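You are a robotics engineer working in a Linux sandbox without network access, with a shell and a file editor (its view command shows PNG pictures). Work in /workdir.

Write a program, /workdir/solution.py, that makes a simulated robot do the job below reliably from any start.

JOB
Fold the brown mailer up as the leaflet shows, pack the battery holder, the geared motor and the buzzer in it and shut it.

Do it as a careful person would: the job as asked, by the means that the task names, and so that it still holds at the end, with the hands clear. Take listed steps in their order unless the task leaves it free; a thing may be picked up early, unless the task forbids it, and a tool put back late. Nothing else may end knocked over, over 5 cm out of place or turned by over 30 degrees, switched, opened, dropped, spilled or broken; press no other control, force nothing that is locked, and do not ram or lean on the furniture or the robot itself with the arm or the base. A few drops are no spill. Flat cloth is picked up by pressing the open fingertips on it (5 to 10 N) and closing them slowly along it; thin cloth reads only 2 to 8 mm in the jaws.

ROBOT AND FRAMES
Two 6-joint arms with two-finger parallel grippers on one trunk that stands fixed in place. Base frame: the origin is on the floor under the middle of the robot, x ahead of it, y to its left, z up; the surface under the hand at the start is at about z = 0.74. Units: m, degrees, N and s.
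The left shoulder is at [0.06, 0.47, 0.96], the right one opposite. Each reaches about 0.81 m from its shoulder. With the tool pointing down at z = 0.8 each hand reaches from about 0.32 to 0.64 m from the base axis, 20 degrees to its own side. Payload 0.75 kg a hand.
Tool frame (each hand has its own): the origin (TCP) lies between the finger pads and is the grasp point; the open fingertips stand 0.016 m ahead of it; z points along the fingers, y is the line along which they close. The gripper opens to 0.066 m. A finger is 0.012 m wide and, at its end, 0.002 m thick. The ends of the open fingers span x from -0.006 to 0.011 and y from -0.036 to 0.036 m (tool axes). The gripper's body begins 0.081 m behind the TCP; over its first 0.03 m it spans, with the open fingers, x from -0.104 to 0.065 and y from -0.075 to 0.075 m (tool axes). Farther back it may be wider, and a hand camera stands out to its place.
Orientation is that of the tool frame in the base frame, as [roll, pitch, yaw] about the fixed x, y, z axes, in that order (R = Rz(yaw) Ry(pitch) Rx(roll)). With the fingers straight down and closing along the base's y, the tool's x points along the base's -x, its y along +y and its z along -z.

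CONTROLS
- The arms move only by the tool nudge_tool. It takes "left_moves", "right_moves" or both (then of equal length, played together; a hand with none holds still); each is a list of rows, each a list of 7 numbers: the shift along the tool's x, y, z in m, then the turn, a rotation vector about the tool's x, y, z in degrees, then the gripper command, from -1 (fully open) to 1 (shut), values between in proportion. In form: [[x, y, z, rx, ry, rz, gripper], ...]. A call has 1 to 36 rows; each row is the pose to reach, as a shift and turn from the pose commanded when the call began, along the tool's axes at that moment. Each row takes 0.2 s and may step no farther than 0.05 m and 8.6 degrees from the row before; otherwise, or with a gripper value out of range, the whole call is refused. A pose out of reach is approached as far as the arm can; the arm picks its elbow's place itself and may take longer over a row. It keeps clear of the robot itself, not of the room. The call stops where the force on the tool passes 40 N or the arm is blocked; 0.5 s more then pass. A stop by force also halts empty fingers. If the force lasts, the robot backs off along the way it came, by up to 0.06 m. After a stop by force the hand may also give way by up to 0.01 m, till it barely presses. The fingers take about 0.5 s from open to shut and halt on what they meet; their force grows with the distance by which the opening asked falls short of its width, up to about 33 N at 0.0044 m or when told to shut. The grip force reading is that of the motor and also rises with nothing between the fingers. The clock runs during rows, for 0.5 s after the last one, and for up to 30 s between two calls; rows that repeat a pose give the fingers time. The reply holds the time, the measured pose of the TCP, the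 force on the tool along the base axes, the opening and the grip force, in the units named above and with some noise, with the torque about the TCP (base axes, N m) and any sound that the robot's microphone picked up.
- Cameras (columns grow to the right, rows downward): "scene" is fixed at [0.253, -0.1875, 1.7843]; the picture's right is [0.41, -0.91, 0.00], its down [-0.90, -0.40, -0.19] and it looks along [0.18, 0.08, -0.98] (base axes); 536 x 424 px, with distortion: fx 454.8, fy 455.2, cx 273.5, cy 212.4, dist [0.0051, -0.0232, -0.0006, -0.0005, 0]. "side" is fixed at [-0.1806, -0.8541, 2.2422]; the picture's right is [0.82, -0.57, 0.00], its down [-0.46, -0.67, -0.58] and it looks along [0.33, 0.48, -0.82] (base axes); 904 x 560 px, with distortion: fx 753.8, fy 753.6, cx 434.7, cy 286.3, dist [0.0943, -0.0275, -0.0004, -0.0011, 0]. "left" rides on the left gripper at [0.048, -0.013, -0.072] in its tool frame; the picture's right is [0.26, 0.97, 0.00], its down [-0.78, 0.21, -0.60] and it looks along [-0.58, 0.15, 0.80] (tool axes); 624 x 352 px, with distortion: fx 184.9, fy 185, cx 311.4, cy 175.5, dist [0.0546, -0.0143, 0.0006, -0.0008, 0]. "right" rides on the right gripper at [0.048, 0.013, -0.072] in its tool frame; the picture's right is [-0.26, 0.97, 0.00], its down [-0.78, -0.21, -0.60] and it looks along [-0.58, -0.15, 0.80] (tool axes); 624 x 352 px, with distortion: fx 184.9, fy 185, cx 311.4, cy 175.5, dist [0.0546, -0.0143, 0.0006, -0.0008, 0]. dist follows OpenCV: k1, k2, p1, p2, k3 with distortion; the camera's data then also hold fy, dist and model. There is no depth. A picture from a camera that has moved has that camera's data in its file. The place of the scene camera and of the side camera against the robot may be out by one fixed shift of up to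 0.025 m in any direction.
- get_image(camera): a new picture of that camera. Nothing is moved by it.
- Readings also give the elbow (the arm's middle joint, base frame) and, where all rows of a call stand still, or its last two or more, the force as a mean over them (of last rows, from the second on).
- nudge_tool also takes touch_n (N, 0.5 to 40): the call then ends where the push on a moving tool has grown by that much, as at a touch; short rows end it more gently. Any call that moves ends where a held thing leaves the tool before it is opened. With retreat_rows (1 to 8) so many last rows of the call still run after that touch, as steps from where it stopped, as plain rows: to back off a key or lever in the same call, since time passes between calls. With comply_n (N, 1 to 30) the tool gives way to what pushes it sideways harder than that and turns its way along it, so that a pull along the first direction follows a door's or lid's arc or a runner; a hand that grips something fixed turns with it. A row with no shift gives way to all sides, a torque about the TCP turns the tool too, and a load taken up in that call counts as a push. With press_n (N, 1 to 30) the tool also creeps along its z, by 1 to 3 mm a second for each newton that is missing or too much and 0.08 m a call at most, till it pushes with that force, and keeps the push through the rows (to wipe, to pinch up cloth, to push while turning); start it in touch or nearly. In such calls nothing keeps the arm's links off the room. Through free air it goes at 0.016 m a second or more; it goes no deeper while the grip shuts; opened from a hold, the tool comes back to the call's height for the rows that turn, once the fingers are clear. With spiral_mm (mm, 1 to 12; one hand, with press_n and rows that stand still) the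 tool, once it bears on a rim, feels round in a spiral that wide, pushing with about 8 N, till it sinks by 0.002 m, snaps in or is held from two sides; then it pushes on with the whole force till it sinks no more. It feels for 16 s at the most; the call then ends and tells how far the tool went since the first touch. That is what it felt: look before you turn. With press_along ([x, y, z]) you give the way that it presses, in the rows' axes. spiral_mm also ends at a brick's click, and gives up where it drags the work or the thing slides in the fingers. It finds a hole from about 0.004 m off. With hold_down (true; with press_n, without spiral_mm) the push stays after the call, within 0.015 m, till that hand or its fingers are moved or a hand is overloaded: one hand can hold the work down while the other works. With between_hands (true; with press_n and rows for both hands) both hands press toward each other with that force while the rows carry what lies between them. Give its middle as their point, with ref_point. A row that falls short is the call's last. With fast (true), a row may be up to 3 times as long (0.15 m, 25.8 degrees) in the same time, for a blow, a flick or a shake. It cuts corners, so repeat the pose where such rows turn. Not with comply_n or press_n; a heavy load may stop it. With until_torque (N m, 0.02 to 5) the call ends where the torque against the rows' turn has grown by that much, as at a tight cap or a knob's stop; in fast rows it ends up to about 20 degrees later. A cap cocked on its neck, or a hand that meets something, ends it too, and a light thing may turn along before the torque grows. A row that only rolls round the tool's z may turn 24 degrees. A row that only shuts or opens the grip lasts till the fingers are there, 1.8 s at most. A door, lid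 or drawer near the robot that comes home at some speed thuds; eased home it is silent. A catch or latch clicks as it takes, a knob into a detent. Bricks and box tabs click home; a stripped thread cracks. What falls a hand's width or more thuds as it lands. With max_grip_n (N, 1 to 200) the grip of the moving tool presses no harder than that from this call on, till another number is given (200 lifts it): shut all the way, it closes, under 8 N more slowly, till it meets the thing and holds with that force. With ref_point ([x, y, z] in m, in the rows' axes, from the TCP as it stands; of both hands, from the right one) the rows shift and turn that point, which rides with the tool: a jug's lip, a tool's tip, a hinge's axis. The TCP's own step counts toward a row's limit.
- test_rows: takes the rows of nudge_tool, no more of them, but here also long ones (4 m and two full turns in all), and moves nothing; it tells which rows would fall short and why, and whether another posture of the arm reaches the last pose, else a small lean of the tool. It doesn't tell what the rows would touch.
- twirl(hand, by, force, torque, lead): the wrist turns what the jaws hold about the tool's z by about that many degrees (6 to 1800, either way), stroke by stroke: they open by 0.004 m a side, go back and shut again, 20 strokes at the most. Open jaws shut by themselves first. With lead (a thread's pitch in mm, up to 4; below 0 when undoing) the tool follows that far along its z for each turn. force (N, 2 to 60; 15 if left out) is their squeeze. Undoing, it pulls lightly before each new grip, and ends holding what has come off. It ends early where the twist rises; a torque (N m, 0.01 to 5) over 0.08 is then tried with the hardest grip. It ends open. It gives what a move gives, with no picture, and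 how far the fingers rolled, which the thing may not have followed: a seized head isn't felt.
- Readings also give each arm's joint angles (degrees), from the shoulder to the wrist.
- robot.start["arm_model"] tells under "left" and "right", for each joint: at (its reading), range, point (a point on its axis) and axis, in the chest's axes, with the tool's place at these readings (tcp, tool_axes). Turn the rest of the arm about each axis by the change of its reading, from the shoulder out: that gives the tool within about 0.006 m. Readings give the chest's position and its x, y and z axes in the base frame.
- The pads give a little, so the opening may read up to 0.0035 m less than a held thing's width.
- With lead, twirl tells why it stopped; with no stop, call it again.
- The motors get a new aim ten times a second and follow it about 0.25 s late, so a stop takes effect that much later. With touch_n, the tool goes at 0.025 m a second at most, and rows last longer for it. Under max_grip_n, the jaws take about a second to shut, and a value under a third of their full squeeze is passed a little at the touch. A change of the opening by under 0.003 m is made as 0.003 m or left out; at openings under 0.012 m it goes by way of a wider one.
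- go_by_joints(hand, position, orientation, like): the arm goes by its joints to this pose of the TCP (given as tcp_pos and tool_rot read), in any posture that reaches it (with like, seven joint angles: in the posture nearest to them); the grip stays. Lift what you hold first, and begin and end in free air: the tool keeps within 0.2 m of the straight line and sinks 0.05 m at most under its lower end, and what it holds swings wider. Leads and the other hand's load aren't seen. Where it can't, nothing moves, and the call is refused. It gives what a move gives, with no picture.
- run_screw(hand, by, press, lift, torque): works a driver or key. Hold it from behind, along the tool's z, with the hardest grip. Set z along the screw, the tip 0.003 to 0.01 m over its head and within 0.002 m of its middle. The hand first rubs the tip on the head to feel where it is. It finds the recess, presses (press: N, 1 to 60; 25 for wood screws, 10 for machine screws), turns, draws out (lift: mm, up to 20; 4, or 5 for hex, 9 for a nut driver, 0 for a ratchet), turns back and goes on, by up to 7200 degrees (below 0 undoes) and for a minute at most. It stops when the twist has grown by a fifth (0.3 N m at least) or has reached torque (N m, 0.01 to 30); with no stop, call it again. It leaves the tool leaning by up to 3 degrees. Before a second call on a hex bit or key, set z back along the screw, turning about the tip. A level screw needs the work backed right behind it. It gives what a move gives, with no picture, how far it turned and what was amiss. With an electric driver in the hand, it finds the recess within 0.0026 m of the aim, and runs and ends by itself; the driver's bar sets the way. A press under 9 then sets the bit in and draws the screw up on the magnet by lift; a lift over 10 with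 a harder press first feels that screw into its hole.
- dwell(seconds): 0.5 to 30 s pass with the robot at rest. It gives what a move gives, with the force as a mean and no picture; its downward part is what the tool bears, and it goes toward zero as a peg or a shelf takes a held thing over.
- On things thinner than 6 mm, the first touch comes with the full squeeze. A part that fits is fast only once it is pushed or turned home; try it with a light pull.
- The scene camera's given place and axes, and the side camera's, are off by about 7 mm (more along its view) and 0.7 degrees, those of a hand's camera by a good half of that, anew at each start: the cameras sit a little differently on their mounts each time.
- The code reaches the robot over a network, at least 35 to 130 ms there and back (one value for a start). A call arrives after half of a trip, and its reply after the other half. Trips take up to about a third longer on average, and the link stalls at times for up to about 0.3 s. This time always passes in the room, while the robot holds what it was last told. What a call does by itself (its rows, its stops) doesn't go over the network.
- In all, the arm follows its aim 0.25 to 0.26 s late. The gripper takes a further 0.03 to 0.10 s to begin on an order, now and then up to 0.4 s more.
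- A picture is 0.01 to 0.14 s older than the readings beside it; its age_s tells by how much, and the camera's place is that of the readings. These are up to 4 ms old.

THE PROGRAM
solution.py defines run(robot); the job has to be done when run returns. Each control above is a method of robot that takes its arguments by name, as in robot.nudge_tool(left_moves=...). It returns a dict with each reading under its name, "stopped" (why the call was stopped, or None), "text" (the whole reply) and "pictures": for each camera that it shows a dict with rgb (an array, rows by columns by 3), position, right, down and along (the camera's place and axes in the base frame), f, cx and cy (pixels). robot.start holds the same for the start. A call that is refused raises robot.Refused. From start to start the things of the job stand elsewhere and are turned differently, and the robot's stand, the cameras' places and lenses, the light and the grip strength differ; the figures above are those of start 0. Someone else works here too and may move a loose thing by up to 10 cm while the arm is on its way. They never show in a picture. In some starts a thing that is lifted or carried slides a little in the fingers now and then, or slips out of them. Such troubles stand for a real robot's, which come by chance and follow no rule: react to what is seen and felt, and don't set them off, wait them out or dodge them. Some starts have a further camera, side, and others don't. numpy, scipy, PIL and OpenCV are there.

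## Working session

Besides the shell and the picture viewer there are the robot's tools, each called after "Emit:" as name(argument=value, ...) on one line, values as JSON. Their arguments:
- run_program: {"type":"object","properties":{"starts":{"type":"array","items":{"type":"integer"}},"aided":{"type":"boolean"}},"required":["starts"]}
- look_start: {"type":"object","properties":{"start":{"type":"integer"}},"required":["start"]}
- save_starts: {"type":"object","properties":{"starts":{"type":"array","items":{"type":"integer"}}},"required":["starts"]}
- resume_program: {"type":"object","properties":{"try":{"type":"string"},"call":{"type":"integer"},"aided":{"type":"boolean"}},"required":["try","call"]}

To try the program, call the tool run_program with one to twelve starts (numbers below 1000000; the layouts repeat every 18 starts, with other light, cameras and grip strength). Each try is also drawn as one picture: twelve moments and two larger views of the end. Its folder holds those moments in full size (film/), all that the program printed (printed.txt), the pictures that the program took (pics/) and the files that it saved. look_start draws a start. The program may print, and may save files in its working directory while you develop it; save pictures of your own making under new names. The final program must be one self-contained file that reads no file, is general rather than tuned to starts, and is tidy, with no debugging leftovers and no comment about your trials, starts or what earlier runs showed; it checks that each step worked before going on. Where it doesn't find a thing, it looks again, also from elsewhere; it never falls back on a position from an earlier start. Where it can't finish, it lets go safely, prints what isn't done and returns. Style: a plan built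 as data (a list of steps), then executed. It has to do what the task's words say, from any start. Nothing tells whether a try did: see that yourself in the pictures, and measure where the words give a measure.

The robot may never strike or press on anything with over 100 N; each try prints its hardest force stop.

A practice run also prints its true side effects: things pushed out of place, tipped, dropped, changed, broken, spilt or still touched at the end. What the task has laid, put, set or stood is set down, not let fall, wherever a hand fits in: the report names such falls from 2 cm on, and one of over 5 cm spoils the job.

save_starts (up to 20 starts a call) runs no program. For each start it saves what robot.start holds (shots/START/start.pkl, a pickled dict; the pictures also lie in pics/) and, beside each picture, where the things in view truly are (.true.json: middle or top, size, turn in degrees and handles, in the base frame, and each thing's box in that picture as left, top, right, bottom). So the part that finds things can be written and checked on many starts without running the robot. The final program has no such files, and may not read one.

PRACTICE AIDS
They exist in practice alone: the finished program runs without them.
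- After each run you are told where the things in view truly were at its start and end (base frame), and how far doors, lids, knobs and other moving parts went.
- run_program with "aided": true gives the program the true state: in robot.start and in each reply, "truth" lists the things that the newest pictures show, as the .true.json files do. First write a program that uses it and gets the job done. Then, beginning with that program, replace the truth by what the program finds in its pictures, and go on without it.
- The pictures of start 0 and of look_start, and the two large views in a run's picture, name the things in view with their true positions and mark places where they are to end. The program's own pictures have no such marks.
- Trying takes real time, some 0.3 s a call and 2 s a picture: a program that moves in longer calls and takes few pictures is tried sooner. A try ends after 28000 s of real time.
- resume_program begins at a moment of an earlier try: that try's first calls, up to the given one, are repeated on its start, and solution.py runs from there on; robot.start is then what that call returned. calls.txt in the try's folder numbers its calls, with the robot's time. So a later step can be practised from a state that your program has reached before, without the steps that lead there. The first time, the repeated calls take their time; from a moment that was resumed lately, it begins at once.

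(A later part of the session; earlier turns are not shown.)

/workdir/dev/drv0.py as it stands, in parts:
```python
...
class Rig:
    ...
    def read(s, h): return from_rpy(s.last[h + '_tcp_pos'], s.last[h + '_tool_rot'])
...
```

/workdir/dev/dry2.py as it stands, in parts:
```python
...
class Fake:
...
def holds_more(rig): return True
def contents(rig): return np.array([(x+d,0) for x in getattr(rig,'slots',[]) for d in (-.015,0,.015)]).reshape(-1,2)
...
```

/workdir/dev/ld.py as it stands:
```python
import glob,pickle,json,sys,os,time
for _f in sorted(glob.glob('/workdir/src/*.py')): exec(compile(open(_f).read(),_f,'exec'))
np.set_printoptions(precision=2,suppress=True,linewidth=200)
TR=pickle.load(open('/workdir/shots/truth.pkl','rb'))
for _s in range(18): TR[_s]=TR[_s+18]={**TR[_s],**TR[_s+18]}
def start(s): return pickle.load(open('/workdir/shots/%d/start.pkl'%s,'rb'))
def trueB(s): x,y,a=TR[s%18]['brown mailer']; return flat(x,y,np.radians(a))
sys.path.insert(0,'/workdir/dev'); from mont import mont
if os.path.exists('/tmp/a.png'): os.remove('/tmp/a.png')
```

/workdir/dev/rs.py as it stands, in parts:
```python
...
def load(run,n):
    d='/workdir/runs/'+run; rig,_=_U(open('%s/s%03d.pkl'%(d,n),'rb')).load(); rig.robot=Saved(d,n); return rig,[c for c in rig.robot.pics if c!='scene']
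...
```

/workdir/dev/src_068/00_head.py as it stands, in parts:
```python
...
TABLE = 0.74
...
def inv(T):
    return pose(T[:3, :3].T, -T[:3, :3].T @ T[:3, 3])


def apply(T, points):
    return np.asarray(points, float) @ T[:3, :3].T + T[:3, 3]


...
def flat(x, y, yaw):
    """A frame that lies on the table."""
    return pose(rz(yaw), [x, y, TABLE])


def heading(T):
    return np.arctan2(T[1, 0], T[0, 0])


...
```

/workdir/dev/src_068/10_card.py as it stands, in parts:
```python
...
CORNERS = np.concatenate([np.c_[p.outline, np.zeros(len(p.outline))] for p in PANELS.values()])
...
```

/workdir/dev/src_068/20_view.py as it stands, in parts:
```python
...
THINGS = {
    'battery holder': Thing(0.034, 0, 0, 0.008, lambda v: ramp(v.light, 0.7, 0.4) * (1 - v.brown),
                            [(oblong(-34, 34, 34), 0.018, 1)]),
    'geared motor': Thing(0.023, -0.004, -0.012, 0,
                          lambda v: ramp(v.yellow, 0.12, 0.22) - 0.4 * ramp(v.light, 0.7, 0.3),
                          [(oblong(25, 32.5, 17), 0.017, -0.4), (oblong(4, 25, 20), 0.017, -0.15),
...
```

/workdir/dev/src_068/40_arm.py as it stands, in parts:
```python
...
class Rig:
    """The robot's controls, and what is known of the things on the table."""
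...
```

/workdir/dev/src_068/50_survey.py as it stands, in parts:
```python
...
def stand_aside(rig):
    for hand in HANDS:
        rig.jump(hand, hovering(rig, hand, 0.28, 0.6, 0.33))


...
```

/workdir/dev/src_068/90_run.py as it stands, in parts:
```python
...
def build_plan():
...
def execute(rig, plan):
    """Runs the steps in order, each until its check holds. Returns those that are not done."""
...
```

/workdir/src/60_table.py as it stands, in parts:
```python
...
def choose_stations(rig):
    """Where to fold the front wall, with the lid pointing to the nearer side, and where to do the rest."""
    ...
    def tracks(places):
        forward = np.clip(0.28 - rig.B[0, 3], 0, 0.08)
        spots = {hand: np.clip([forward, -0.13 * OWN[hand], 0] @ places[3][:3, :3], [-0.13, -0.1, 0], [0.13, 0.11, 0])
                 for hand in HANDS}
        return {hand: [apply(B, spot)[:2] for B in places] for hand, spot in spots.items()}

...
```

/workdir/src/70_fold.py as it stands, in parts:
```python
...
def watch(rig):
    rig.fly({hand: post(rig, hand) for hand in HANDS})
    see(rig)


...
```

```bash
cd /workdir && cat src/60_table.py
```

```text
# ---------------------------------------------------------------- making room on the table

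def squared(B):
    """The box frame turned by quarters, so that its X points to the robot's right."""
    return B @ pose(rz(-np.pi / 2 * np.round((heading(B) - SQUARE) / (np.pi / 2))))


def side_of(y):
    return 'left' if y > 0 else 'right'


def lid_side(rig):
    return side_of(rig.B[1, 1])


def margin(rig, points):
    """How far points lie within the free part of the table."""
    return (points[..., :2] @ rig.table[:, :2].T - rig.table[:, 2]).min(-1)


def radius(hand, points):
    return np.linalg.norm(points[..., :2] - SHOULDER[hand][:2], axis=-1)


def strain(hand, W, wrists):
    """By how much the worst of a wrist's places, given with X toward its own side, is out of its range."""
    points = apply(W, [(OWN[hand] * X, Y, 0) for X, Y in wrists])
    return max(0, radius(hand, points).max() - REACH, CLEAR_OF_TRUNK - points[:, 0].min())


def station(rig, x, y, wrists, feet, one_wrist=((0.3, 0),)):
    """The squared frame nearest to x and y at which the wrists reach their places and the feet are on the table."""
    def cost(place):
        W = flat(*place)
        faults = (sum(strain(hand, W, wrists) for hand in HANDS) + min(strain(hand, W, one_wrist) for hand in HANDS)
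                  + 0.5 * max(0, -margin(rig, apply(W, [(s * X, Y, 0) for X, Y in feet for s in (1, -1)])).min()))
        return 20 * faults + np.linalg.norm((place - ideal) * [1, 1, 0.2])

    ideal = np.array([x, y, SQUARE])
    shifts = product(np.arange(-0.04, 0.075, 0.005), np.arange(-0.1, 0.105, 0.01), np.radians(np.arange(-18, 19, 3)))
    return flat(*min((ideal + shift for shift in shifts), key=cost))


BEHIND_LID = ((0.33, 0.25),)


def choose_stations(rig):
    """Where to fold the front wall, with the lid pointing to the nearer side, and where to do the rest."""
    s = OWN[lid_side(rig)]
    sideways = station(rig, 0.35, 0.05 * s, [(0.06, 0.014), (0.45, -0.04)], [(0.05, -0.05), (0.055, SIDE_END)])
    rig.sideways = sideways @ pose(rz(-s * np.pi / 2))
    rig.bench = station(rig, 0.37, 0, [(0.43, -0.02), (0.32, -0.07), (0.075, -0.11), (0, -0.035)],
                        [(0.05, -0.045), (0.16, -0.02)], BEHIND_LID)


def lid_hand(rig):
    """The hand that gets behind the lid more easily."""
    return min(('right', 'left'), key=lambda hand: strain(hand, rig.bench, BEHIND_LID))


def pressing(hand, point, height, force=0.0, toward=(0, 0)):
    """Shut fingertips over a point, set to press and drag; the tool leans as the trunk and the reach demand."""
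    wrist = point + [np.interp(point[0], [0.2, 0.36], [0.09, 0]), -0.07 * OWN[hand]]
    wrist -= unit(wrist - SHOULDER[hand][:2]) * max(0, radius(hand, wrist) - REACH + 0.02)
    ahead, left = (point - wrist) / 0.215
    own = np.array([[0, -OWN[hand]], [1, 0]])
    along = [*own @ [ahead, left], -np.sqrt(max(1 - ahead ** 2 - left ** 2, 0.3))]
    return stop(hand, flat(*point, SQUARE), height * EZ, along, push=force * np.r_[0.5 * own @ unit(toward), -1])


def drag(rig, tracks, height, force):
    """Presses each hand's fingertips on what lies at the start of its track, and draws that along."""
    def ends(i, *stages):
        return {hand: [pressing(hand, track[i], height + up, press) for up, press in stages]
                for hand, track in tracks.items()}

    rig.fly(ends(0, (0.04, 0), (0.009, 0)))
    rig.both(ends(0, (0.001, 0), (0, force)), 0.004)
    rig.both({hand: [pressing(hand, b, height, force, b - a) for a, b in zip(track, track[1:])]
              for hand, track in tracks.items()}, 0.008)
    rig.both(ends(-1, (0, force), (0.001, 0), (0.06, 0)), 0.015)
    for hand in tracks:
        rig.arms[hand].in_free_air()


def distance_to_track(points, a, b):
    share = np.clip(((points - a) * (b - a)).sum(-1) / (((b - a) ** 2).sum(-1) + 1e-9), 0, 1)
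    return np.linalg.norm(a + share[..., None] * (b - a) - points, axis=-1)


def room(rig, points):
    """How far points lie outside all that the blank and the fingers will sweep over."""
    shares = np.linspace(0, 1, 9)
    swept = [apply(between(rig.B, rig.sideways, share), CORNERS) for share in shares]
    swept += [apply(between(rig.sideways, rig.bench, share), CORNERS[CORNERS[:, 1] < 0.13]) for share in shares]
    swept += [apply(rig.sideways, [(0, 0.35, 0)]), apply(rig.bench, [(-0.3, -0.02, 0), (0.3, -0.02, 0)])]
    hull = cv2.convexHull(np.concatenate(swept)[:, :2].astype(np.float32))
    return np.array([-cv2.pointPolygonTest(hull, tuple(map(float, point)), True) for point in points])


def handiness(B, points):
    """How far points lie within the patch from which an upright hand can pick things up beside the box at B."""
    return np.min([0.55 - np.minimum(*(radius(hand, points) for hand in HANDS)), points[:, 0] - 0.31,
                   np.abs((points - B[:2, 3]) @ B[:2, 0]) - 0.29], 0)


def neighbours(rig, name):
    """Where the other things lie that are near this one."""
    return {other: place[:2, 3] for other, place in rig.things.items()
            if other != name and close(place, rig.things[name], 0.35, 360)}


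def free_spots(rig, name):
    """The places, nearest first, to which a thing can be slid in a straight line."""
    here = rig.things[name][:2, 3]
    spots = Grid((0.3, -0.52), (0.7, 0.53), 0.01).points.reshape(-1, 2)
    ok = (margin(rig, spots) > 0.045) & (radius(side_of(here[1]), spots) < 0.68) & (spots[:, 1] * here[1] > 0)
    for there in neighbours(rig, name).values():
        ok &= np.linalg.norm(spots - there, axis=1) > 0.1
        ok &= distance_to_track(there, here, spots) > min(0.07, np.linalg.norm(there - here) - 0.001)
    return spots[ok][np.argsort(np.linalg.norm(spots[ok] - here, axis=1))]


def hover_over(rig, name, above):
    """Brings a hand over a thing and looks at it from there, following if it has been moved. Returns the hand."""
    hand = side_of(rig.things[name][1, 3])
    for _ in range(3):
        believed = rig.things[name][:2, 3]
        rig.fly({hand: above(hand, rig.things[name])._replace(width=OPEN)})
        place, likeness = find_thing(rig.look(hand), name, (believed - 0.16, believed + 0.16))
        if likeness < LIKE_ENOUGH:
            break
        rig.things[name] = place
        if np.linalg.norm(place[:2, 3] - believed) < 0.02:
            return hand
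    del rig.things[name]
    raise Trouble(f'the {name} is no longer where it was')


def slide(rig, name, merit):
    """Slides a thing over the table to the free spot of the highest merit, which has to be above zero."""
    def above(hand, place):
        return pressing(hand, place[:2, 3], 0.08)

    hand = hover_over(rig, name, above)
    place, spots = rig.things[name], free_spots(rig, name)
    if not (merit(spots) > 0).any():
        raise Trouble(f'there is no room for the {name}')
    top = apply(place, [THINGS[name].top, 0, 0])[:2]
    drag(rig, {hand: np.linspace(top, spots[merit(spots).argmax()], 9)}, 0.018, 12)
    rig.things[name] = flat(*rig.arms[hand].tool()[:2, 3], heading(place))
    hover_over(rig, name, above)


def rearrange(rig, name, merit):
    """Slides a thing to a better spot; a neighbour that hems it in is slid away first."""
    here = rig.things[name][:2, 3]
    for other in sorted(neighbours(rig, name), key=lambda other: np.linalg.norm(rig.things[other][:2, 3] - here)):
        if not (merit(free_spots(rig, name)) > 0.01).any():
            slide(rig, other, lambda spots: (merit(spots) > 0.01) * np.linalg.norm(spots - here, axis=1).clip(0, 0.3))
    slide(rig, name, merit)


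def in_the_way(rig):
    return [name for name in THINGS if name not in rig.things or room(rig, [rig.things[name][:2, 3]])[0] < 0.04]


def make_room(rig):
    def merit(spots):
        return np.minimum(room(rig, spots) - 0.05, 0.015) + 0.005 * (handiness(rig.bench, spots) > 0.02)

    find_things(rig)
    for name in sorted(THINGS, key=lambda name: -abs(rig.things[name][1, 3])):
        if name in in_the_way(rig):
            rearrange(rig, name, merit)


def turn_blank(rig):
    """Drags the flat blank round with both hands, a part of the way at a time."""
    def stage():
        share = min(1, np.radians(35) / (abs(heading(inv(rig.B) @ rig.sideways)) + 1e-9))
        return [between(rig.B, rig.sideways, k) for k in np.linspace(0, share, 7)]

    def tracks(places):
        forward = np.clip(0.28 - rig.B[0, 3], 0, 0.08)
        spots = {hand: np.clip([forward, -0.13 * OWN[hand], 0] @ places[3][:3, :3], [-0.13, -0.1, 0], [0.13, 0.11, 0])
                 for hand in HANDS}
        return {hand: [apply(B, spot)[:2] for B in places] for hand, spot in spots.items()}

    for _ in range(6):
        rig.fly({hand: pressing(hand, track[0], 0.06) for hand, track in tracks(stage()).items()})
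        confirm(rig)
        drag(rig, tracks(stage()), 2 * MID, 15)
        rig.B = stage()[-1]
        see(rig)
        if lies_sideways(rig):
            return watch(rig)


def lies_sideways(rig):
    return close(rig.B, rig.sideways, 0.012, 4)
```

```bash
cd /workdir && cat dev/mc.py; grep -n "motor\|buzzer\|STEP 1 \|\[\[" runs/067_start40/log.txt | cut -c1-150; for s in 70 71 72 73 74 75 77; do echo == $s; grep -n "AGAIN\|TROUBLE\|REFUSED\|stopped\|short" runs/077_start$s/log.txt | cut -c1-200; done
```

```text
# Monte Carlo of the mover on the table logic (no physics). usage: mc.py n starts...
import sys,copy,io,contextlib; N=int(sys.argv[1]); STARTS=list(map(int,sys.argv[2:]))
src=open('/workdir/dev/dry2.py').read(); exec(src[:src.index('_slide=slide')].replace('Rig.play=play',''))
where=lambda:'pack'
def find_thing(view,name,window=None):
    global MOVE
    if window and MOVE and MOVE[0]==name:
        p=POS[name][:2,3]+MOVE[1]; MOVE=None
        ok=all(np.linalg.norm(p-T[:2,3])>0.055 for o,T in POS.items() if o!=name) and (p@RIG.table[:-1,:2].T-RIG.table[:-1,2]).min()>0.02
        Q=apply(inv(RIG.B),[*p,TABLE]); ok&=(cv2.pointPolygonTest(cv2.convexHull(CORNERS[:,:2].astype(np.float32)),tuple(map(float,Q[:2])),True)<-0.01) if not RIG.locked else abs(Q[0])>0.15
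        if ok: POS[name]=flat(*p,heading(POS[name])); print('moved',name,p.round(3))
    return POS[name],1
_drag=drag
def drag(rig,tracks,h,f):
    _drag(rig,tracks,h,f)
    for t in tracks.values():
        n=min(POS,key=lambda n:np.linalg.norm(POS[n][:2,3]-t[0])); POS[n]=flat(*(POS[n][:2,3]+t[-1]-t[0]),heading(POS[n])); print('slid',n,t[-1].round(2))
import collections
for S in STARTS:
    R0=RIG=Rig(Fake(S)); survey(RIG); choose_stations(RIG); r=np.random.default_rng(S); bad=0; slides=[]
    for k in range(N):
        rob=R0.robot; R0.robot=None; RIG=copy.deepcopy(R0); RIG.robot=R0.robot=rob
        POS={n:flat(*TR[S][n][:2],np.radians(TR[S][n][2])) for n in THINGS}; a=r.uniform(0,7)
        MOVE=k and (list(THINGS)[k%3],r.uniform(0.04,0.1)*np.array([np.cos(a),np.sin(a)])); P=build_plan(); o=io.StringIO()
        with contextlib.redirect_stdout(o):
            u=execute(RIG,P[2:3])
            if not u: RIG.B=RIG.bench; RIG.locked={1}; watch(RIG); u=execute(RIG,P[13:16])
        slides.append(o.getvalue().count('slid'))
        if u: bad+=1; print('  FAIL',S,list(dict.fromkeys(o.getvalue().split('\n')))[:7])
    print(S,'bad',bad,'of',N,'slides',slides[0],max(slides),flush=True)
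3:STEP 1 choose where to work call 41 t=94
4:   (0.405 -0.000 3.0) (0.410 0.020 -81.0) [[1.0, 0.01, 0.19], [0.84, 0.54, 0.27], [1.0, 0.0, 0.2], [-1.0, 0.0, -0.7]]
6: [44] geared motor 0.88 (0.557 -0.250 145.0) err(-2.6 -0.5 -1.1)
8: [44] buzzer 0.89 (0.485 -0.158 -125.0) err(-1.2 2.4 1.9)
9: [46] buzzer 0.89 (0.484 -0.156 -125.0) err(-2.2 0.4 1.9)
10: [52] buzzer 0.84 (0.652 -0.187 -135.0) err(-3.1 0.4 -6.1)
63:STEP 14 pack the geared motor call 311 t=811
65: [314] geared motor 0.92 (0.524 -0.230 140.0) err(4.9 -0.4 -0.1)
66:   TROUBLE [314] the geared motor lies awkwardly ['pack:1666', 'hover_over:1208', 'above:1643']
69:AGAIN 14 pack the geared motor call 328 t=834
71: [331] geared motor 0.90 (0.527 -0.232 145.0) err(1.0 -0.4 4.9)
72: [337] geared motor 0.90 (0.540 -0.266 145.0) err(0.8 -0.8 4.9)
73: [339] geared motor 0.94 (0.538 -0.264 140.0) err(4.0 -0.8 -0.1)
76:STEP 15 pack the buzzer call 356 t=886
78: [359] buzzer 0.82 (0.651 -0.188 -130.0) err(-1.7 0.2 -1.1)
79: [365] buzzer 0.88 (0.552 -0.267 -125.0) err(-2.0 0.4 -1.1)
80: [367] buzzer 0.92 (0.551 -0.267 -125.0) err(-1.8 -0.7 -1.1)
== 70
== 71
== 72
24:AGAIN 4 pry the tuck up call 109 t=210
27:AGAIN 4 pry the tuck up call 127 t=249
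30:AGAIN 4 pry the tuck up call 142 t=284
== 73
87:AGAIN 18 fold the tuck call 414 t=1101
== 74
== 75
== 77
```

View /workdir/runs/077_start76/film.png

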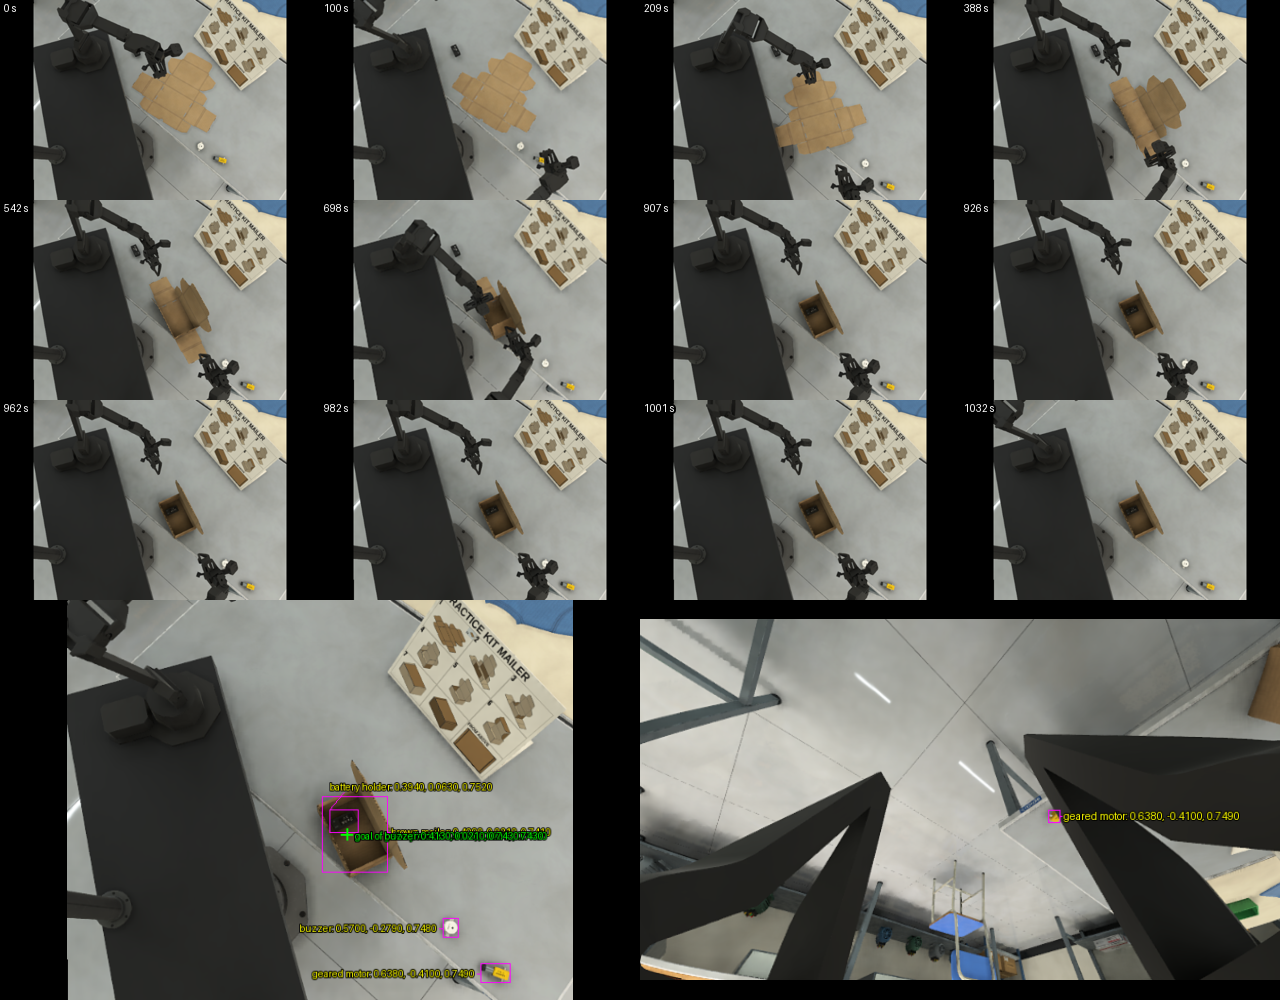

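```bash
cd /workdir && cp -r src dev/src_077 && cat dev/ed.py && cat dev/dry2.py && ls shots
```

```text
import glob
def sub(old,new,count=1):
    hits=[f for f in sorted(glob.glob('/workdir/src/*.py')) if old in open(f).read()]
    n=sum(open(f).read().count(old) for f in hits)
    if n!=count: print('!!! %d matches:'%n,old[:70]); return
    for f in hits: s=open(f).read(); open(f,'w').write(s.replace(old,new))
def put(name,new):
    """replace a top-level def/class"""
    import re
    for f in sorted(glob.glob('/workdir/src/*.py')):
        s=open(f).read(); m=re.search(r'^(def|class) %s\b.*?(?=^\S|\Z)'%name,s,re.S|re.M)
        if m: open(f,'w').write(s[:m.start()]+(new.strip('\n')+('\n\n\n' if m.end()<len(s) or not f.endswith('90_run.py') else '\n') if new else '')+s[m.end():]); return
    print('!!! no def',name)
# dry run of src over layouts: reach and clearances.  usage: dry2.py [-q] starts...
import sys; exec(open('/workdir/dev/ld.py').read()); from clear import parts,sdf,cloud
CL=cloud(PANELS); QUIET='-q' in sys.argv
class Fake:
    Refused=KeyError
    def __init__(s,n): s.start=start(n); s.n=0; s.t=0; s.pics=0
    def __getattr__(s,name):
        def f(**kw):
            s.n+=1; s.t+=kw.get('seconds',0)+0.5
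            for k in ('left_moves','right_moves'):
                if k in kw:
                    r=np.array([[0]*7]+kw[k]); T=[exp6(np.r_[x[:3],np.radians(x[3:6])]) for x in r]; d=np.array([log6(inv(a)@b) for a,b in zip(T,T[1:])])
                    if np.linalg.norm(d[:,:3],axis=1).max()>0.049 or np.degrees(np.linalg.norm(d[:,3:],axis=1).max())>8.3: print('   ROW TOO LONG',where(),np.degrees(np.linalg.norm(d[:,3:],axis=1).max()))
            s.t+=0.2*len(kw.get('left_moves',kw.get('right_moves',[])))
            return dict(stopped=None,text='')
        return f
def where():
    import inspect
    return '<'.join('%s:%d'%(f.function,f.lineno) for f in inspect.stack(0) if '/src/' in f.filename and '40_arm' not in f.filename and '90_run' not in f.filename)[:44]
def take(s,r):
    s.clicks+='lock_side' in where()
    for a in s.arms.values(): a.q=a.aim.copy(); a.width=max(a.opening,0.03 if 'pack' in where() else 0.002)
    return ""
Rig.take=take; Rig.look=lambda s,c:None; _play=Rig.play
def play(rig,paths,**kw):
    near={}; now={h:rig.arms[h].row() for h in HANDS}; paths={h:np.array(p) for h,p in paths.items()}; N=max(map(len,paths.values())); w=where()
    import inspect; flying=any(f.function in('fly','pack','unpin','withdraw') for f in inspect.stack(0))
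    def note(k,d,lim,f):
        if d<lim and d<near.get(k[:2],(9,))[0]: near[k[:2]]=(d,k[2],f)
    for f in np.linspace(0,1,min(N,4 if QUIET else 10)+1)[1:]:
        H={}
        for h in HANDS:
            row=now[h] if h not in paths else np.array([np.interp(f*len(paths[h]),np.arange(len(paths[h])+1),c) for c in np.r_[[now[h]],paths[h]].T])
            wr=chain(h,row[:6])[3][:3,3]
            if h in paths: note((h[0],'DECK','wrist'),np.hypot(max(wr[0]-0.176,0),max(abs(wr[2]-0.882)-0.02,0))-0.07,0.005,f)
            H[h]=(rig.arms[h].tool(row[:6]),parts(h,row[6]))
        for h,(T,PP) in H.items():
            for pn,(E,pts) in PP.items():
                W=apply(T,pts)
                if h in paths:
                    if not pn.startswith('tip'): note((h[0],'table',pn),W[:,2].min()-0.74,0.0 if pn[:3]=='fin' else 0.004,f)
                    note((h[0],'deck',pn),np.maximum(W[:,0]-0.176,np.abs(W[:,2]-0.882)-0.02).min(),0.006,f)
                if h=='left' and np.linalg.norm(T[:3,3]-H['right'][0][:3,3])<0.3:
                    Q=apply(inv(H['right'][0]),W)
                    for qn,(E2,_) in H['right'][1].items(): note(('l','HAND',pn+'/'+qn),sdf(E2,Q).min(),0.004,f)
            if not flying or h not in paths or QUIET and 'pack' not in w: continue
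            F=frames(rig.angles)
            for name,C in CL.items():
                Q=apply(inv(T)@rig.B@F[name],C)
                for pn,(E,pts) in PP.items(): note((h[0],name,pn),sdf(E,Q).min()-0.0015,0.003 if pn[:3]!='tip' else -0.001,f)
    q5=min(np.degrees(np.abs(p[:,4]).min()) for p in paths.values()); q3=min(np.degrees(p[:,2].min()) for p in paths.values())
    s=' '.join('%s.%s:%s %.0f@%.1f'%(h,p,n,d*1e3,f) for (h,n),(d,p,f) in near.items())+(' q5=%.0f'%q5 if q5<15 else '')+(' q3=%.0f'%q3 if q3<36 else '')+''.join(' LIM%d=%.0f'%(j+1,m) for p in paths.values() for j,m in enumerate(np.degrees(np.minimum(p[:,:6]-JOINT_LOW,JOINT_HIGH-p[:,:6]).min(0))) if m<(4 if j<3 else 8))
    if s: print('  ',w,s)
    _play(rig,paths,**kw)
Rig.play=play
def see(rig,hands=HANDS): rig.unsure=[]; rig.robot.pics+=1+len(hands)
def holds_more(rig): return True
def contents(rig): return np.array([(x+d,0) for x in getattr(rig,'slots',[]) for d in (-.015,0,.015)]).reshape(-1,2)
_fs=free_slot
def free_slot(rig,hand): x=_fs(rig,hand); rig.slots=getattr(rig,'slots',[])+[x]; return x
def find_thing(view,name,window=None):
    if window: return RIG.things[name],1
    x,y,a=TR[S][name]; return flat(x,y,np.radians(a)),1
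def survey(rig):
    B=rig.B=trueB(S); rig.angles=dict.fromkeys(CREASES,0.); v=View(rig.robot.start['pictures']['scene']); v.T=register(v,B,(0.02,0.012)).cameras[0]; stand_aside(rig)
    for arm in rig.arms.values():
        q=arm.aim
        for look in LOOKS: rig.swing(arm.hand,looking_at(arm,B,*look))
        rig.swing(arm.hand,q)
    rig.table=np.r_[find_table_edges(v,B),[(-1,0,-apply(B,CORNERS)[:,0].max())]]
_slide=slide
def slide(rig,name,choose): a=rig.things[name][:2,3]; _slide(rig,name,choose); print('   slid',name,a,rig.things[name][:2,3])
xyz=lambda B:'(%.3f %.3f %.0f)'%(*B[:2,3],np.degrees(heading(B)))
for S in map(int,[a for a in sys.argv[1:] if a[0]!='-']):
    print('start',S); RIG=Rig(Fake(S)); u=execute(RIG,build_plan()); withdraw(RIG); print('  =>',xyz(RIG.sideways),xyz(RIG.bench),[x.what for x in u][:1],RIG.robot.n,RIG.robot.pics,round(RIG.robot.t))
0
1
10
11
12
13
14
15
16
17
18
19
2
20
21
22
23
24
25
26
27
28
29
3
30
31
32
33
34
35
4
5
6
7
8
9
truth.pkl
```

```bash
cd /workdir && cat src/50_survey.py
```

```text
# ---------------------------------------------------------------- looking

LOOKS = [  # the tool's tilt, its bearing and roll, and the spot looked at, ahead of the blank's middle and aside
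    (10, 90, 0, 0.02, 0.08), (40, 60, 50, 0.06, 0.08), (50, 100, 100, 0.0, 0.1), (15, 130, 60, 0.0, 0.02),
    (45, 110, -20, 0.08, 0.06), (40, 25, -50, 0.1, 0.06), (15, 0, -80, 0.04, 0.08), (50, 70, 0, 0.0, 0.03)]
LIKE_ENOUGH = 0.74
EASY_POSTURE = np.radians([0, 10, 90, 0, 80, 0])
SQUARE = -np.pi / 2                # the yaw at which the lid points straight away from the robot


def hovering(rig, hand, x, aside, z, roll=0):
    """The joint angles at which a hand hangs over the table on its own side."""
    above = stop(hand, flat(x, 0, SQUARE), [aside, 0, z], -EZ, way(roll - 90, 0))
    return rig.arms[hand].joints(above.T, EASY_POSTURE)


def stand_aside(rig):
    for hand in HANDS:
        rig.jump(hand, hovering(rig, hand, 0.28, 0.6, 0.33))


def lookouts(rig):
    """Views of the whole table: the scene camera's with the arms out of its way, then those of the hands."""
    stand_aside(rig)
    yield rig.look('scene')
    for spot, hand in product([(0.32, 0.5, 0.26, 0), (0.32, 0.34, 0.26, 50), (0.45, 0.36, 0.26, 110)], HANDS):
        rig.swing(hand, hovering(rig, hand, *spot))
        yield rig.look(hand)


def sight_fingers(view, mount, width, reach):
    """Seeks the fingers' dark outline within reach pixels of where a camera on this mount should show it."""
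    outer, inner = np.array([[0.0083, width / 2 + 0.0019, TIP[2]], [-0.0014, width / 2, TIP[2]]])
    back, belly = np.array([[0.2, 0.44, -1], [-0.35, 0.1, -1]])
    core = (outer + inner + 0.02 * (back + belly)) / 2
    one = np.array([(p + t * d, d, core) for p, d in ((outer, back), (inner, belly)) for t in np.arange(1, 10) * 0.003]
                   + [(inner + t * EX, EX, core) for t in (0.0025, 0.004, 0.0055, 0.007)])
    points, ways, cores = np.moveaxis(np.r_[one, one * [1, -1, 1]], 1, 0)
    uv = view.project(points, mount)
    out = (view.project(points + 0.001 * ways, mount) - uv)[:, ::-1] * [1, -1]
    out *= (np.sign((out * (uv - view.project(cores, mount))).sum(1)) / np.linalg.norm(out, axis=1))[:, None]
    offsets = np.arange(-reach, reach + 0.01, 0.5)
    dark, before, after, bright = (sample(view.light, uv[:, None] + (offsets[:, None] + k) * out[:, None])
                                   / np.percentile(view.light, 85) for k in (-2.5, -1, 1, 2.5))
    offset, height = peak(np.where((dark < 0.45) & (bright > 0.55), after - before, -1), offsets)
    ok = height > 0.12
    return Sighting(None, points[ok], out[ok], (uv + offset[:, None] * out)[ok], None, reach, None)


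def fit_mount(arm, view):
    """Corrects a hand camera's mount by the fingers in its picture, if they show well."""
    def residual(x):
        return misses(view, arm.given_mount @ exp6(x), seen, seen.point)

    flaw = arm.flaws[6:12]
    for reach in (24, 16, 10, 6, 3):
        seen = sight_fingers(view, arm.given_mount @ exp6(flaw), arm.width, reach)
        flaw = solve(residual, flaw, FLAW_SPREAD[6:12], reach / 4)
    if (np.abs(residual(flaw)) < 0.7).sum() >= 36:
        arm.finger_marks.append((view, seen))
        arm.flaws[6:12] = flaw
        view.T = arm.tool() @ arm.mount()


def register(view, B, shake):
    """Fits a roughly known camera to the flat blank at B."""
    rough, _ = find_blank(view, heading(B) + np.radians(np.arange(-12, 13, 2)))
    fits = []
    for view.T in (view.T, B @ inv(rough) @ view.T):
        fits.append(fit_card([view], B, {}, {}, (1e-6, 1e-6), shake, (26, 18, 12, 8, 5, 3, 3)))
    return max(fits, key=lambda fit: fit.good.sum())


def calibrate(arms, B, shots):
    """Fits both arms' flaws to the camera poses in shots, and returns the blank's place that goes with them."""
    def residual(x):
        blank, parts = B @ pose(rz(x[38]), [x[36], x[37], 0]), []
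        for arm, flaws in zip(arms, x[:36].reshape(2, 18)):
            mount = arm.mount(flaws)
            parts += [weight @ log6(inv(blank) @ arm.tool(q, flaws) @ mount @ inv(camera))
                      for hand, q, camera, weight in shots if hand == arm.hand]
            parts += [misses(view, mount, seen, seen.point) for view, seen in arm.finger_marks]
        return np.concatenate(parts)

    x = np.r_[arms[0].flaws, arms[1].flaws, 0, 0, 0]
    for scale in (30, 2.5):
        x = solve(residual, x, np.r_[FLAW_SPREAD, FLAW_SPREAD, 0.015, 0.015, 0.03], scale)
    arms[0].flaws, arms[1].flaws = x[:36].reshape(2, 18)
    return B @ pose(rz(x[38]), [x[36], x[37], 0])


def looking_at(arm, B, tilt, bearing, roll, ahead, aside):
    """The joint angles for one of LOOKS, eased as far as the reach and the wrist demand."""
    tilt, bearing, roll = np.radians([tilt, OWN[arm.hand] * bearing, OWN[arm.hand] * roll])
    spot = B[:3, 3] + [ahead, -OWN[arm.hand] * aside, 0]
    for nearer, share in sorted(product(np.arange(0, 0.8, 0.04), (1, 0.8, 0.6, 0.4)), key=lambda k: k[0] - k[1]):
        R = rz(bearing) @ ry(-tilt * share) @ rz(roll - bearing) @ ry(np.pi)
        gaze = R @ unit([-0.3, 0, 0.95])
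        p = np.maximum(spot - gaze * 0.18 / max(-gaze[2], 0.7) - R @ arm.given_mount[:3, 3], [0.3, -1, TABLE + 0.09])
        p[0] = max(p[0], 0.27 + HAND * R[0, 2])
        q = arm.joints(pose(R, p + nearer * ([0.35, SHOULDER[arm.hand][1], p[2]] - p)), EASY_POSTURE)
        if within_limits(q, 0.08) and q[2] > 0.6 and q[4] > 0.35:
            return q
    raise Trouble('the mailer lies out of reach')


def survey(rig):
    """Finds the flat blank and uses it as a chart, to learn the arms' flaws and the cameras' true places."""
    arms, shots = list(rig.arms.values()), []
    for arm in arms:
        arm.flaws, arm.finger_marks = np.zeros(18), []
    for view in lookouts(rig):
        B, share = find_blank(view, np.radians(np.arange(-180, 180, 4)))
        if share > 0.45:
            break
    else:
        raise Trouble('the mailer is not to be seen')
    stand_aside(rig)
    before = rig.look('scene')
    for arm in arms:
        aside = arm.aim
        for look in LOOKS:
            rig.swing(arm.hand, looking_at(arm, B, *look))
            view = rig.look(arm.hand)
            if len(arm.finger_marks) < 2:
                fit_mount(arm, view)
            fit = register(view, B, (0.015, 0.06))
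            if fit.good.sum() > max(60, 0.7 * fit.expected.sum()):
                spread = np.linalg.inv(fit.information[-6:, -6:] + np.eye(6)) + np.diag(np.repeat([4e-4, 2e-3], 3) ** 2)
                shots.append((arm.hand, arm.q, inv(B) @ fit.cameras[0], np.linalg.inv(np.linalg.cholesky(spread))))
                B = calibrate(arms, B, shots)
        rig.swing(arm.hand, aside)
        if sum(shot[0] == arm.hand for shot in shots) < 5 or not arm.finger_marks:
            raise Trouble(f'the {arm.hand} camera got too few clear views')
    after = rig.look('scene')
    first, after.T = (register(view, B, (0.02, 0.012)).cameras[0] for view in (before, after))
    if np.abs(apply(inv(B) @ first @ inv(after.T) @ B, CORNERS) - CORNERS)[:, :2].max() > 0.004:
        raise Trouble('the mailer was moved during the survey')
    rig.scene, rig.B, rig.angles = after.T, B, dict.fromkeys(CREASES, 0.0)
    rig.table = np.r_[find_table_edges(after, B), [(-1, 0, -apply(B, CORNERS)[:, 0].max())]]


def see(rig, hands=HANDS):
    """Finds the box and its crease angles anew, with the scene camera and the cameras of these hands."""
    def merit(fit):
        return fit.good.sum() - 0.4 * fit.expected.sum()

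    views = [rig.look(camera) for camera in ('scene', *hands)]
    loose = {**dict.fromkeys(rig.unsure, 8.0), **dict.fromkeys(rig.locked, 0.3)}
    fit = fit_card(views, rig.B, rig.angles, loose)
    rough = find_box(views[0], rig.B, rig.angles)
    if not close(rough, fit.B, 0.008, 3):
        fit = max(fit, fit_card(views, rough, rig.angles, loose), key=merit)
    angles = dict(fit.angles)
    for name in rig.unsure:
        angles[name] = max([angles[name], *np.arange(0, rig.angles[name] + 25, 5)],
                           key=lambda angle: agreement(views, fit.B, {**angles, name: angle})
                           - 0.03 * abs(angle - rig.angles[name]))
    if angles != fit.angles or not close(rig.B, fit.B, 0.005, 2):
        fit = max(fit, fit_card(views, fit.B, angles, loose), key=merit)
    if fit.good.sum() < max(25, 0.36 * fit.expected.sum()):
        raise Trouble('the mailer does not look as it should')
    rig.B, rig.unsure = fit.B, []
    rig.angles.update({name: angle for name, angle in fit.angles.items() if name not in rig.locked})


def confirm(rig, *hands):
    """Looks once more before a touch, since the box may have been moved while the arm was on its way."""
    believed = rig.B
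    see(rig, hands)
    if not close(believed, rig.B, 0.02, 8):
        raise Trouble('the mailer is no longer where it was')


def find_things(rig, names=THINGS):
    for name in names:
        rig.things.pop(name, None)
    for view in lookouts(rig):
        for name in set(names) - set(rig.things):
            place, likeness = find_thing(view, name)
            if likeness > LIKE_ENOUGH:
                rig.things[name] = place
        if set(names) <= set(rig.things):
            return
    raise Trouble('not to be seen: ' + ', '.join(set(names) - set(rig.things)))
```

```bash
cd /workdir && nproc && python3 - <<'E'
s=open('dev/mc.py').read()
s=s.replace("    return POS[name],1\n","    return flat(*(POS[name][:2,3]+r.normal(0,0.0015,2)),heading(POS[name])),1\n")
s=s.replace("+t[-1]-t[0]),heading","+t[-1]-t[0]+r.normal(0,0.004,2)),heading")
s=s.replace("a=r.uniform(0,7)\n","a=r.uniform(0,7); off=r.normal(0,0.005,2); POS={n:flat(*(T[:2,3]+off),heading(T)) for n,T in POS.items()}; RIG.B=flat(*(RIG.B[:2,3]+off),heading(RIG.B)); RIG.table[:,2]+=RIG.table[:,:2]@off+r.normal(0,0.004,len(RIG.table))\n        if k%8==0: choose_stations(RIG); ST=RIG.sideways,RIG.bench\n        RIG.sideways,RIG.bench=ST\n")
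s=s.replace("MOVE=k and (list(THINGS)[k%3]","MOVE=k%4 and (list(THINGS)[k%4-1]")
s=s.replace("if not u: RIG.B=RIG.bench;","if not u and k%8>4: a=r.uniform(0,7); MOVE=(list(THINGS)[r.integers(3)],r.uniform(0.04,0.1)*np.array([np.cos(a),np.sin(a)]))\n            if not u: RIG.B=RIG.bench;")
open('dev/mc.py','w').write(s)
E
time python3 dev/mc.py 24 4 2>&1 | cut -c1-330
```

```text
2
4 bad 0 of 24 slides 4 5
real	0m16.104s
user	0m16.161s
sys	0m0.080s
```

```bash
cd /workdir && cat dev/ld.py && ls -d runs/06[5-8]_* runs/07* | tr '\n' ' '
```

```text
import glob,pickle,json,sys,os,time
for _f in sorted(glob.glob('/workdir/src/*.py')): exec(compile(open(_f).read(),_f,'exec'))
np.set_printoptions(precision=2,suppress=True,linewidth=200)
TR=pickle.load(open('/workdir/shots/truth.pkl','rb'))
for _s in range(18): TR[_s]=TR[_s+18]={**TR[_s],**TR[_s+18]}
def start(s): return pickle.load(open('/workdir/shots/%d/start.pkl'%s,'rb'))
def trueB(s): x,y,a=TR[s%18]['brown mailer']; return flat(x,y,np.radians(a))
sys.path.insert(0,'/workdir/dev'); from mont import mont
if os.path.exists('/tmp/a.png'): os.remove('/tmp/a.png')
runs/065_start0 runs/065_start1 runs/065_start15 runs/065_start3 runs/065_start4 runs/065_start5 runs/065_start7 runs/065_start9 runs/066_start9 runs/067_start36 runs/067_start38 runs/067_start40 runs/067_start42 runs/067_start43 runs/067_start44 runs/067_start45 runs/067_start47 runs/067_start49 runs/067_start51 runs/067_start52 runs/067_start53 runs/068_start55 runs/068_start57 runs/068_start58 runs/068_start59 runs/068_start63 runs/068_start64 runs/068_start65 runs/068_start66 runs/068_start68 runs/068_start69 runs/070_start105 runs/070_start107 runs/070_start108 runs/071_start105 runs/072_start107 runs/073_start107 runs/074_start107 runs/075_start107 runs/076_start105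 runs/077_start70 runs/077_start71 runs/077_start72 runs/077_start73 runs/077_start74 runs/077_start75 runs/077_start76 runs/077_start77 
```

```bash
cd /workdir && cat > dev/mc.py <<'E'
# Monte Carlo of the mover on the table logic (no physics), from real surveys. usage: mc.py n runglob...
import sys,copy,io,contextlib,glob; N=int(sys.argv[1]); RUNS=[d for g in sys.argv[2:] for d in sorted(glob.glob('/workdir/runs/'+g))]
src=open('/workdir/dev/dry2.py').read(); exec(src[:src.index('_slide=slide')].replace('Rig.play=play',''))
where=lambda:'pack'
class U(pickle.Unpickler):
    def find_class(s, m, n): return globals()[n] if n in globals() and not m.startswith(('numpy', 'scipy')) else super().find_class(m, n)
def find_thing(view,name,window=None):
    global MOVE
    if window and MOVE and MOVE[0]==name:
        p=POS[name][:2,3]+MOVE[1]; MOVE=None
        ok=all(np.linalg.norm(p-T[:2,3])>0.055 for o,T in POS.items() if o!=name) and (p@RIG.table[:-1,:2].T-RIG.table[:-1,2]).min()>0.02
        Q=apply(inv(RIG.B),[*p,TABLE]); ok&=(cv2.pointPolygonTest(cv2.convexHull(CORNERS[:,:2].astype(np.float32)),tuple(map(float,Q[:2])),True)<-0.01) if not RIG.locked else abs(Q[0])>0.15
        if ok: POS[name]=flat(*p,heading(POS[name])); print('moved',name[:3],p.round(3))
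    return flat(*(POS[name][:2,3]+r.normal(0,0.0015,2)),heading(POS[name])),1
_drag=drag
def drag(rig,tracks,h,f):
    _drag(rig,tracks,h,f)
    for t in tracks.values():
        n=min(rig.things,key=lambda n:np.linalg.norm(POS[n][:2,3]-t[0])); POS[n]=flat(*(POS[n][:2,3]+t[-1]-t[0]+r.normal(0,0.004,2)),heading(POS[n])); print('slid',n[:3],t[-1].round(2))
def mover(name): a=r.uniform(0,7); return name,r.uniform(0.04,0.1)*np.array([np.cos(a),np.sin(a)])
for D in RUNS:
    S=int(D.split('start')[1])%18
    if not os.path.exists(D+'/ck01.pkl'): continue
    real=U(open(D+'/ck01.pkl','rb')).load()[0]; R0=RIG=Rig(Fake(S)); R0.B,R0.table,R0.angles=real.B,real.table,real.angles; stand_aside(R0); choose_stations(RIG); r=np.random.default_rng(S+int(os.environ.get('SEED',0))); bad=0; slides=[]
    for k in range(N):
        rob=R0.robot; R0.robot=None; RIG=copy.deepcopy(R0); RIG.robot=R0.robot=rob
        POS={n:R0.B@inv(trueB(S))@flat(*TR[S][n][:2],np.radians(TR[S][n][2])) for n in THINGS}
        MOVE=k%2 and mover(list(THINGS)[k%3]); P=build_plan(); o=io.StringIO()
        with contextlib.redirect_stdout(o):
            u=execute(RIG,P[2:3]); print('|')
            if k>2 and k%2==0: MOVE=mover(list(THINGS)[k%3])
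            if not u: RIG.B=RIG.bench; RIG.locked={1}; watch(RIG); u=execute(RIG,P[13:16])
        slides.append(o.getvalue().count('slid'))
        if u or os.environ.get('V'): bad+=bool(u); print('  FAIL' if u else '  ok',' ; '.join(list(dict.fromkeys(o.getvalue().split('\n')))[:9])) if bad<3 else 0
    print(D.split('/')[-1],'layout',S,'bad',bad,'of',N,'slides',slides[0],max(slides),flush=True)
E
time python3 dev/mc.py 16 077_start76 067_start40 067_start51 2>&1 | cut -c1-330
```

```text
077_start76 layout 4 bad 0 of 16 slides 4 4
067_start40 layout 4 bad 0 of 16 slides 4 5
067_start51 layout 15 bad 0 of 16 slides 3 3
real	0m24.377s
user	0m24.491s
sys	0m0.080s
```

```bash
cd /workdir && V=1 python3 dev/mc.py 4 077_start76 2>&1 | cut -c1-330
```

```text
  ok slid gea [ 0.57 -0.27] ; slid buz [ 0.65 -0.22] ; | ; slid bat [0.34 0.47] ; slid buz [ 0.55 -0.27] ; 
  ok moved gea [ 0.56 -0.15] ; slid gea [ 0.63 -0.23] ; slid buz [ 0.59 -0.32] ; | ; slid bat [0.34 0.46] ; pack the geared motor: there is no room for the buzzer ; 
  ok slid gea [ 0.57 -0.27] ; slid buz [ 0.65 -0.21] ; | ; slid bat [0.34 0.47] ; slid buz [ 0.55 -0.27] ; 
  ok slid gea [ 0.57 -0.27] ; slid buz [ 0.65 -0.22] ; | ; moved bat [0.38 0.51] ; slid bat [0.38 0.51] ; slid buz [ 0.55 -0.27] ; 
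077_start76 layout 4 bad 0 of 4 slides 4 4
```

```bash
cd /workdir && python3 - <<'E'
s=open('dev/dry2.py').read()
s=s.replace("def holds_more(rig): return True","def holds_more(rig): return len(contents(rig))>len(rig.contents)")
open('dev/dry2.py','w').write(s)
E
(python3 dev/mc.py 20 077_* 2>&1 | cut -c1-250 > /tmp/m1 & python3 dev/mc.py 20 067_start4[4-9] 067_start5* 068_start6[468] 2>&1 | cut -c1-250 > /tmp/m2; wait); cat /tmp/m1 /tmp/m2
```

```text
077_start70 layout 16 bad 0 of 20 slides 2 3
077_start71 layout 17 bad 0 of 20 slides 1 2
077_start72 layout 0 bad 0 of 20 slides 2 3
077_start73 layout 1 bad 0 of 20 slides 2 3
077_start74 layout 2 bad 0 of 20 slides 2 3
077_start75 layout 3 bad 0 of 20 slides 1 2
  FAIL moved gea [ 0.56 -0.15] ; slid gea [ 0.65 -0.41] ; slid buz [ 0.57 -0.27] ; | ; slid bat [0.34 0.46] ; pack the geared motor: there is no room for the buzzer ; 
  FAIL slid gea [ 0.65 -0.41] ; slid buz [ 0.57 -0.27] ; | ; slid bat [0.34 0.47] ; pack the geared motor: there is no room for the buzzer ; 
077_start76 layout 4 bad 6 of 20 slides 4 5
  FAIL slid bat [0.33 0.37] ; slid buz [ 0.49 -0.32] ; | ; moved gea [ 0.77 -0.22] ; pack the geared motor: a joint of the right arm would pass its limit ; 
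077_start77 layout 5 bad 1 of 20 slides 3 3
067_start44 layout 8 bad 0 of 20 slides 2 3
067_start45 layout 9 bad 0 of 20 slides 2 3
067_start47 layout 11 bad 0 of 20 slides 2 3
067_start49 layout 13 bad 0 of 20 slides 1 2
  FAIL moved gea [ 0.69 -0.  ] ; make room for folding: a joint of the right arm would pass its limit ; | ; slid bat [0.34 0.41] ; slid buz [ 0.55 -0.3 ] ; pack the geared motor: a joint of the right arm would pass its limit ; slid buz [ 0.48 -0.33] 
067_start51 layout 15 bad 1 of 20 slides 3 3
067_start52 layout 16 bad 0 of 20 slides 2 3
067_start53 layout 17 bad 0 of 20 slides 1 2
068_start64 layout 10 bad 0 of 20 slides 2 3
068_start66 layout 12 bad 0 of 20 slides 3 4
068_start68 layout 14 bad 0 of 20 slides 1 2
```

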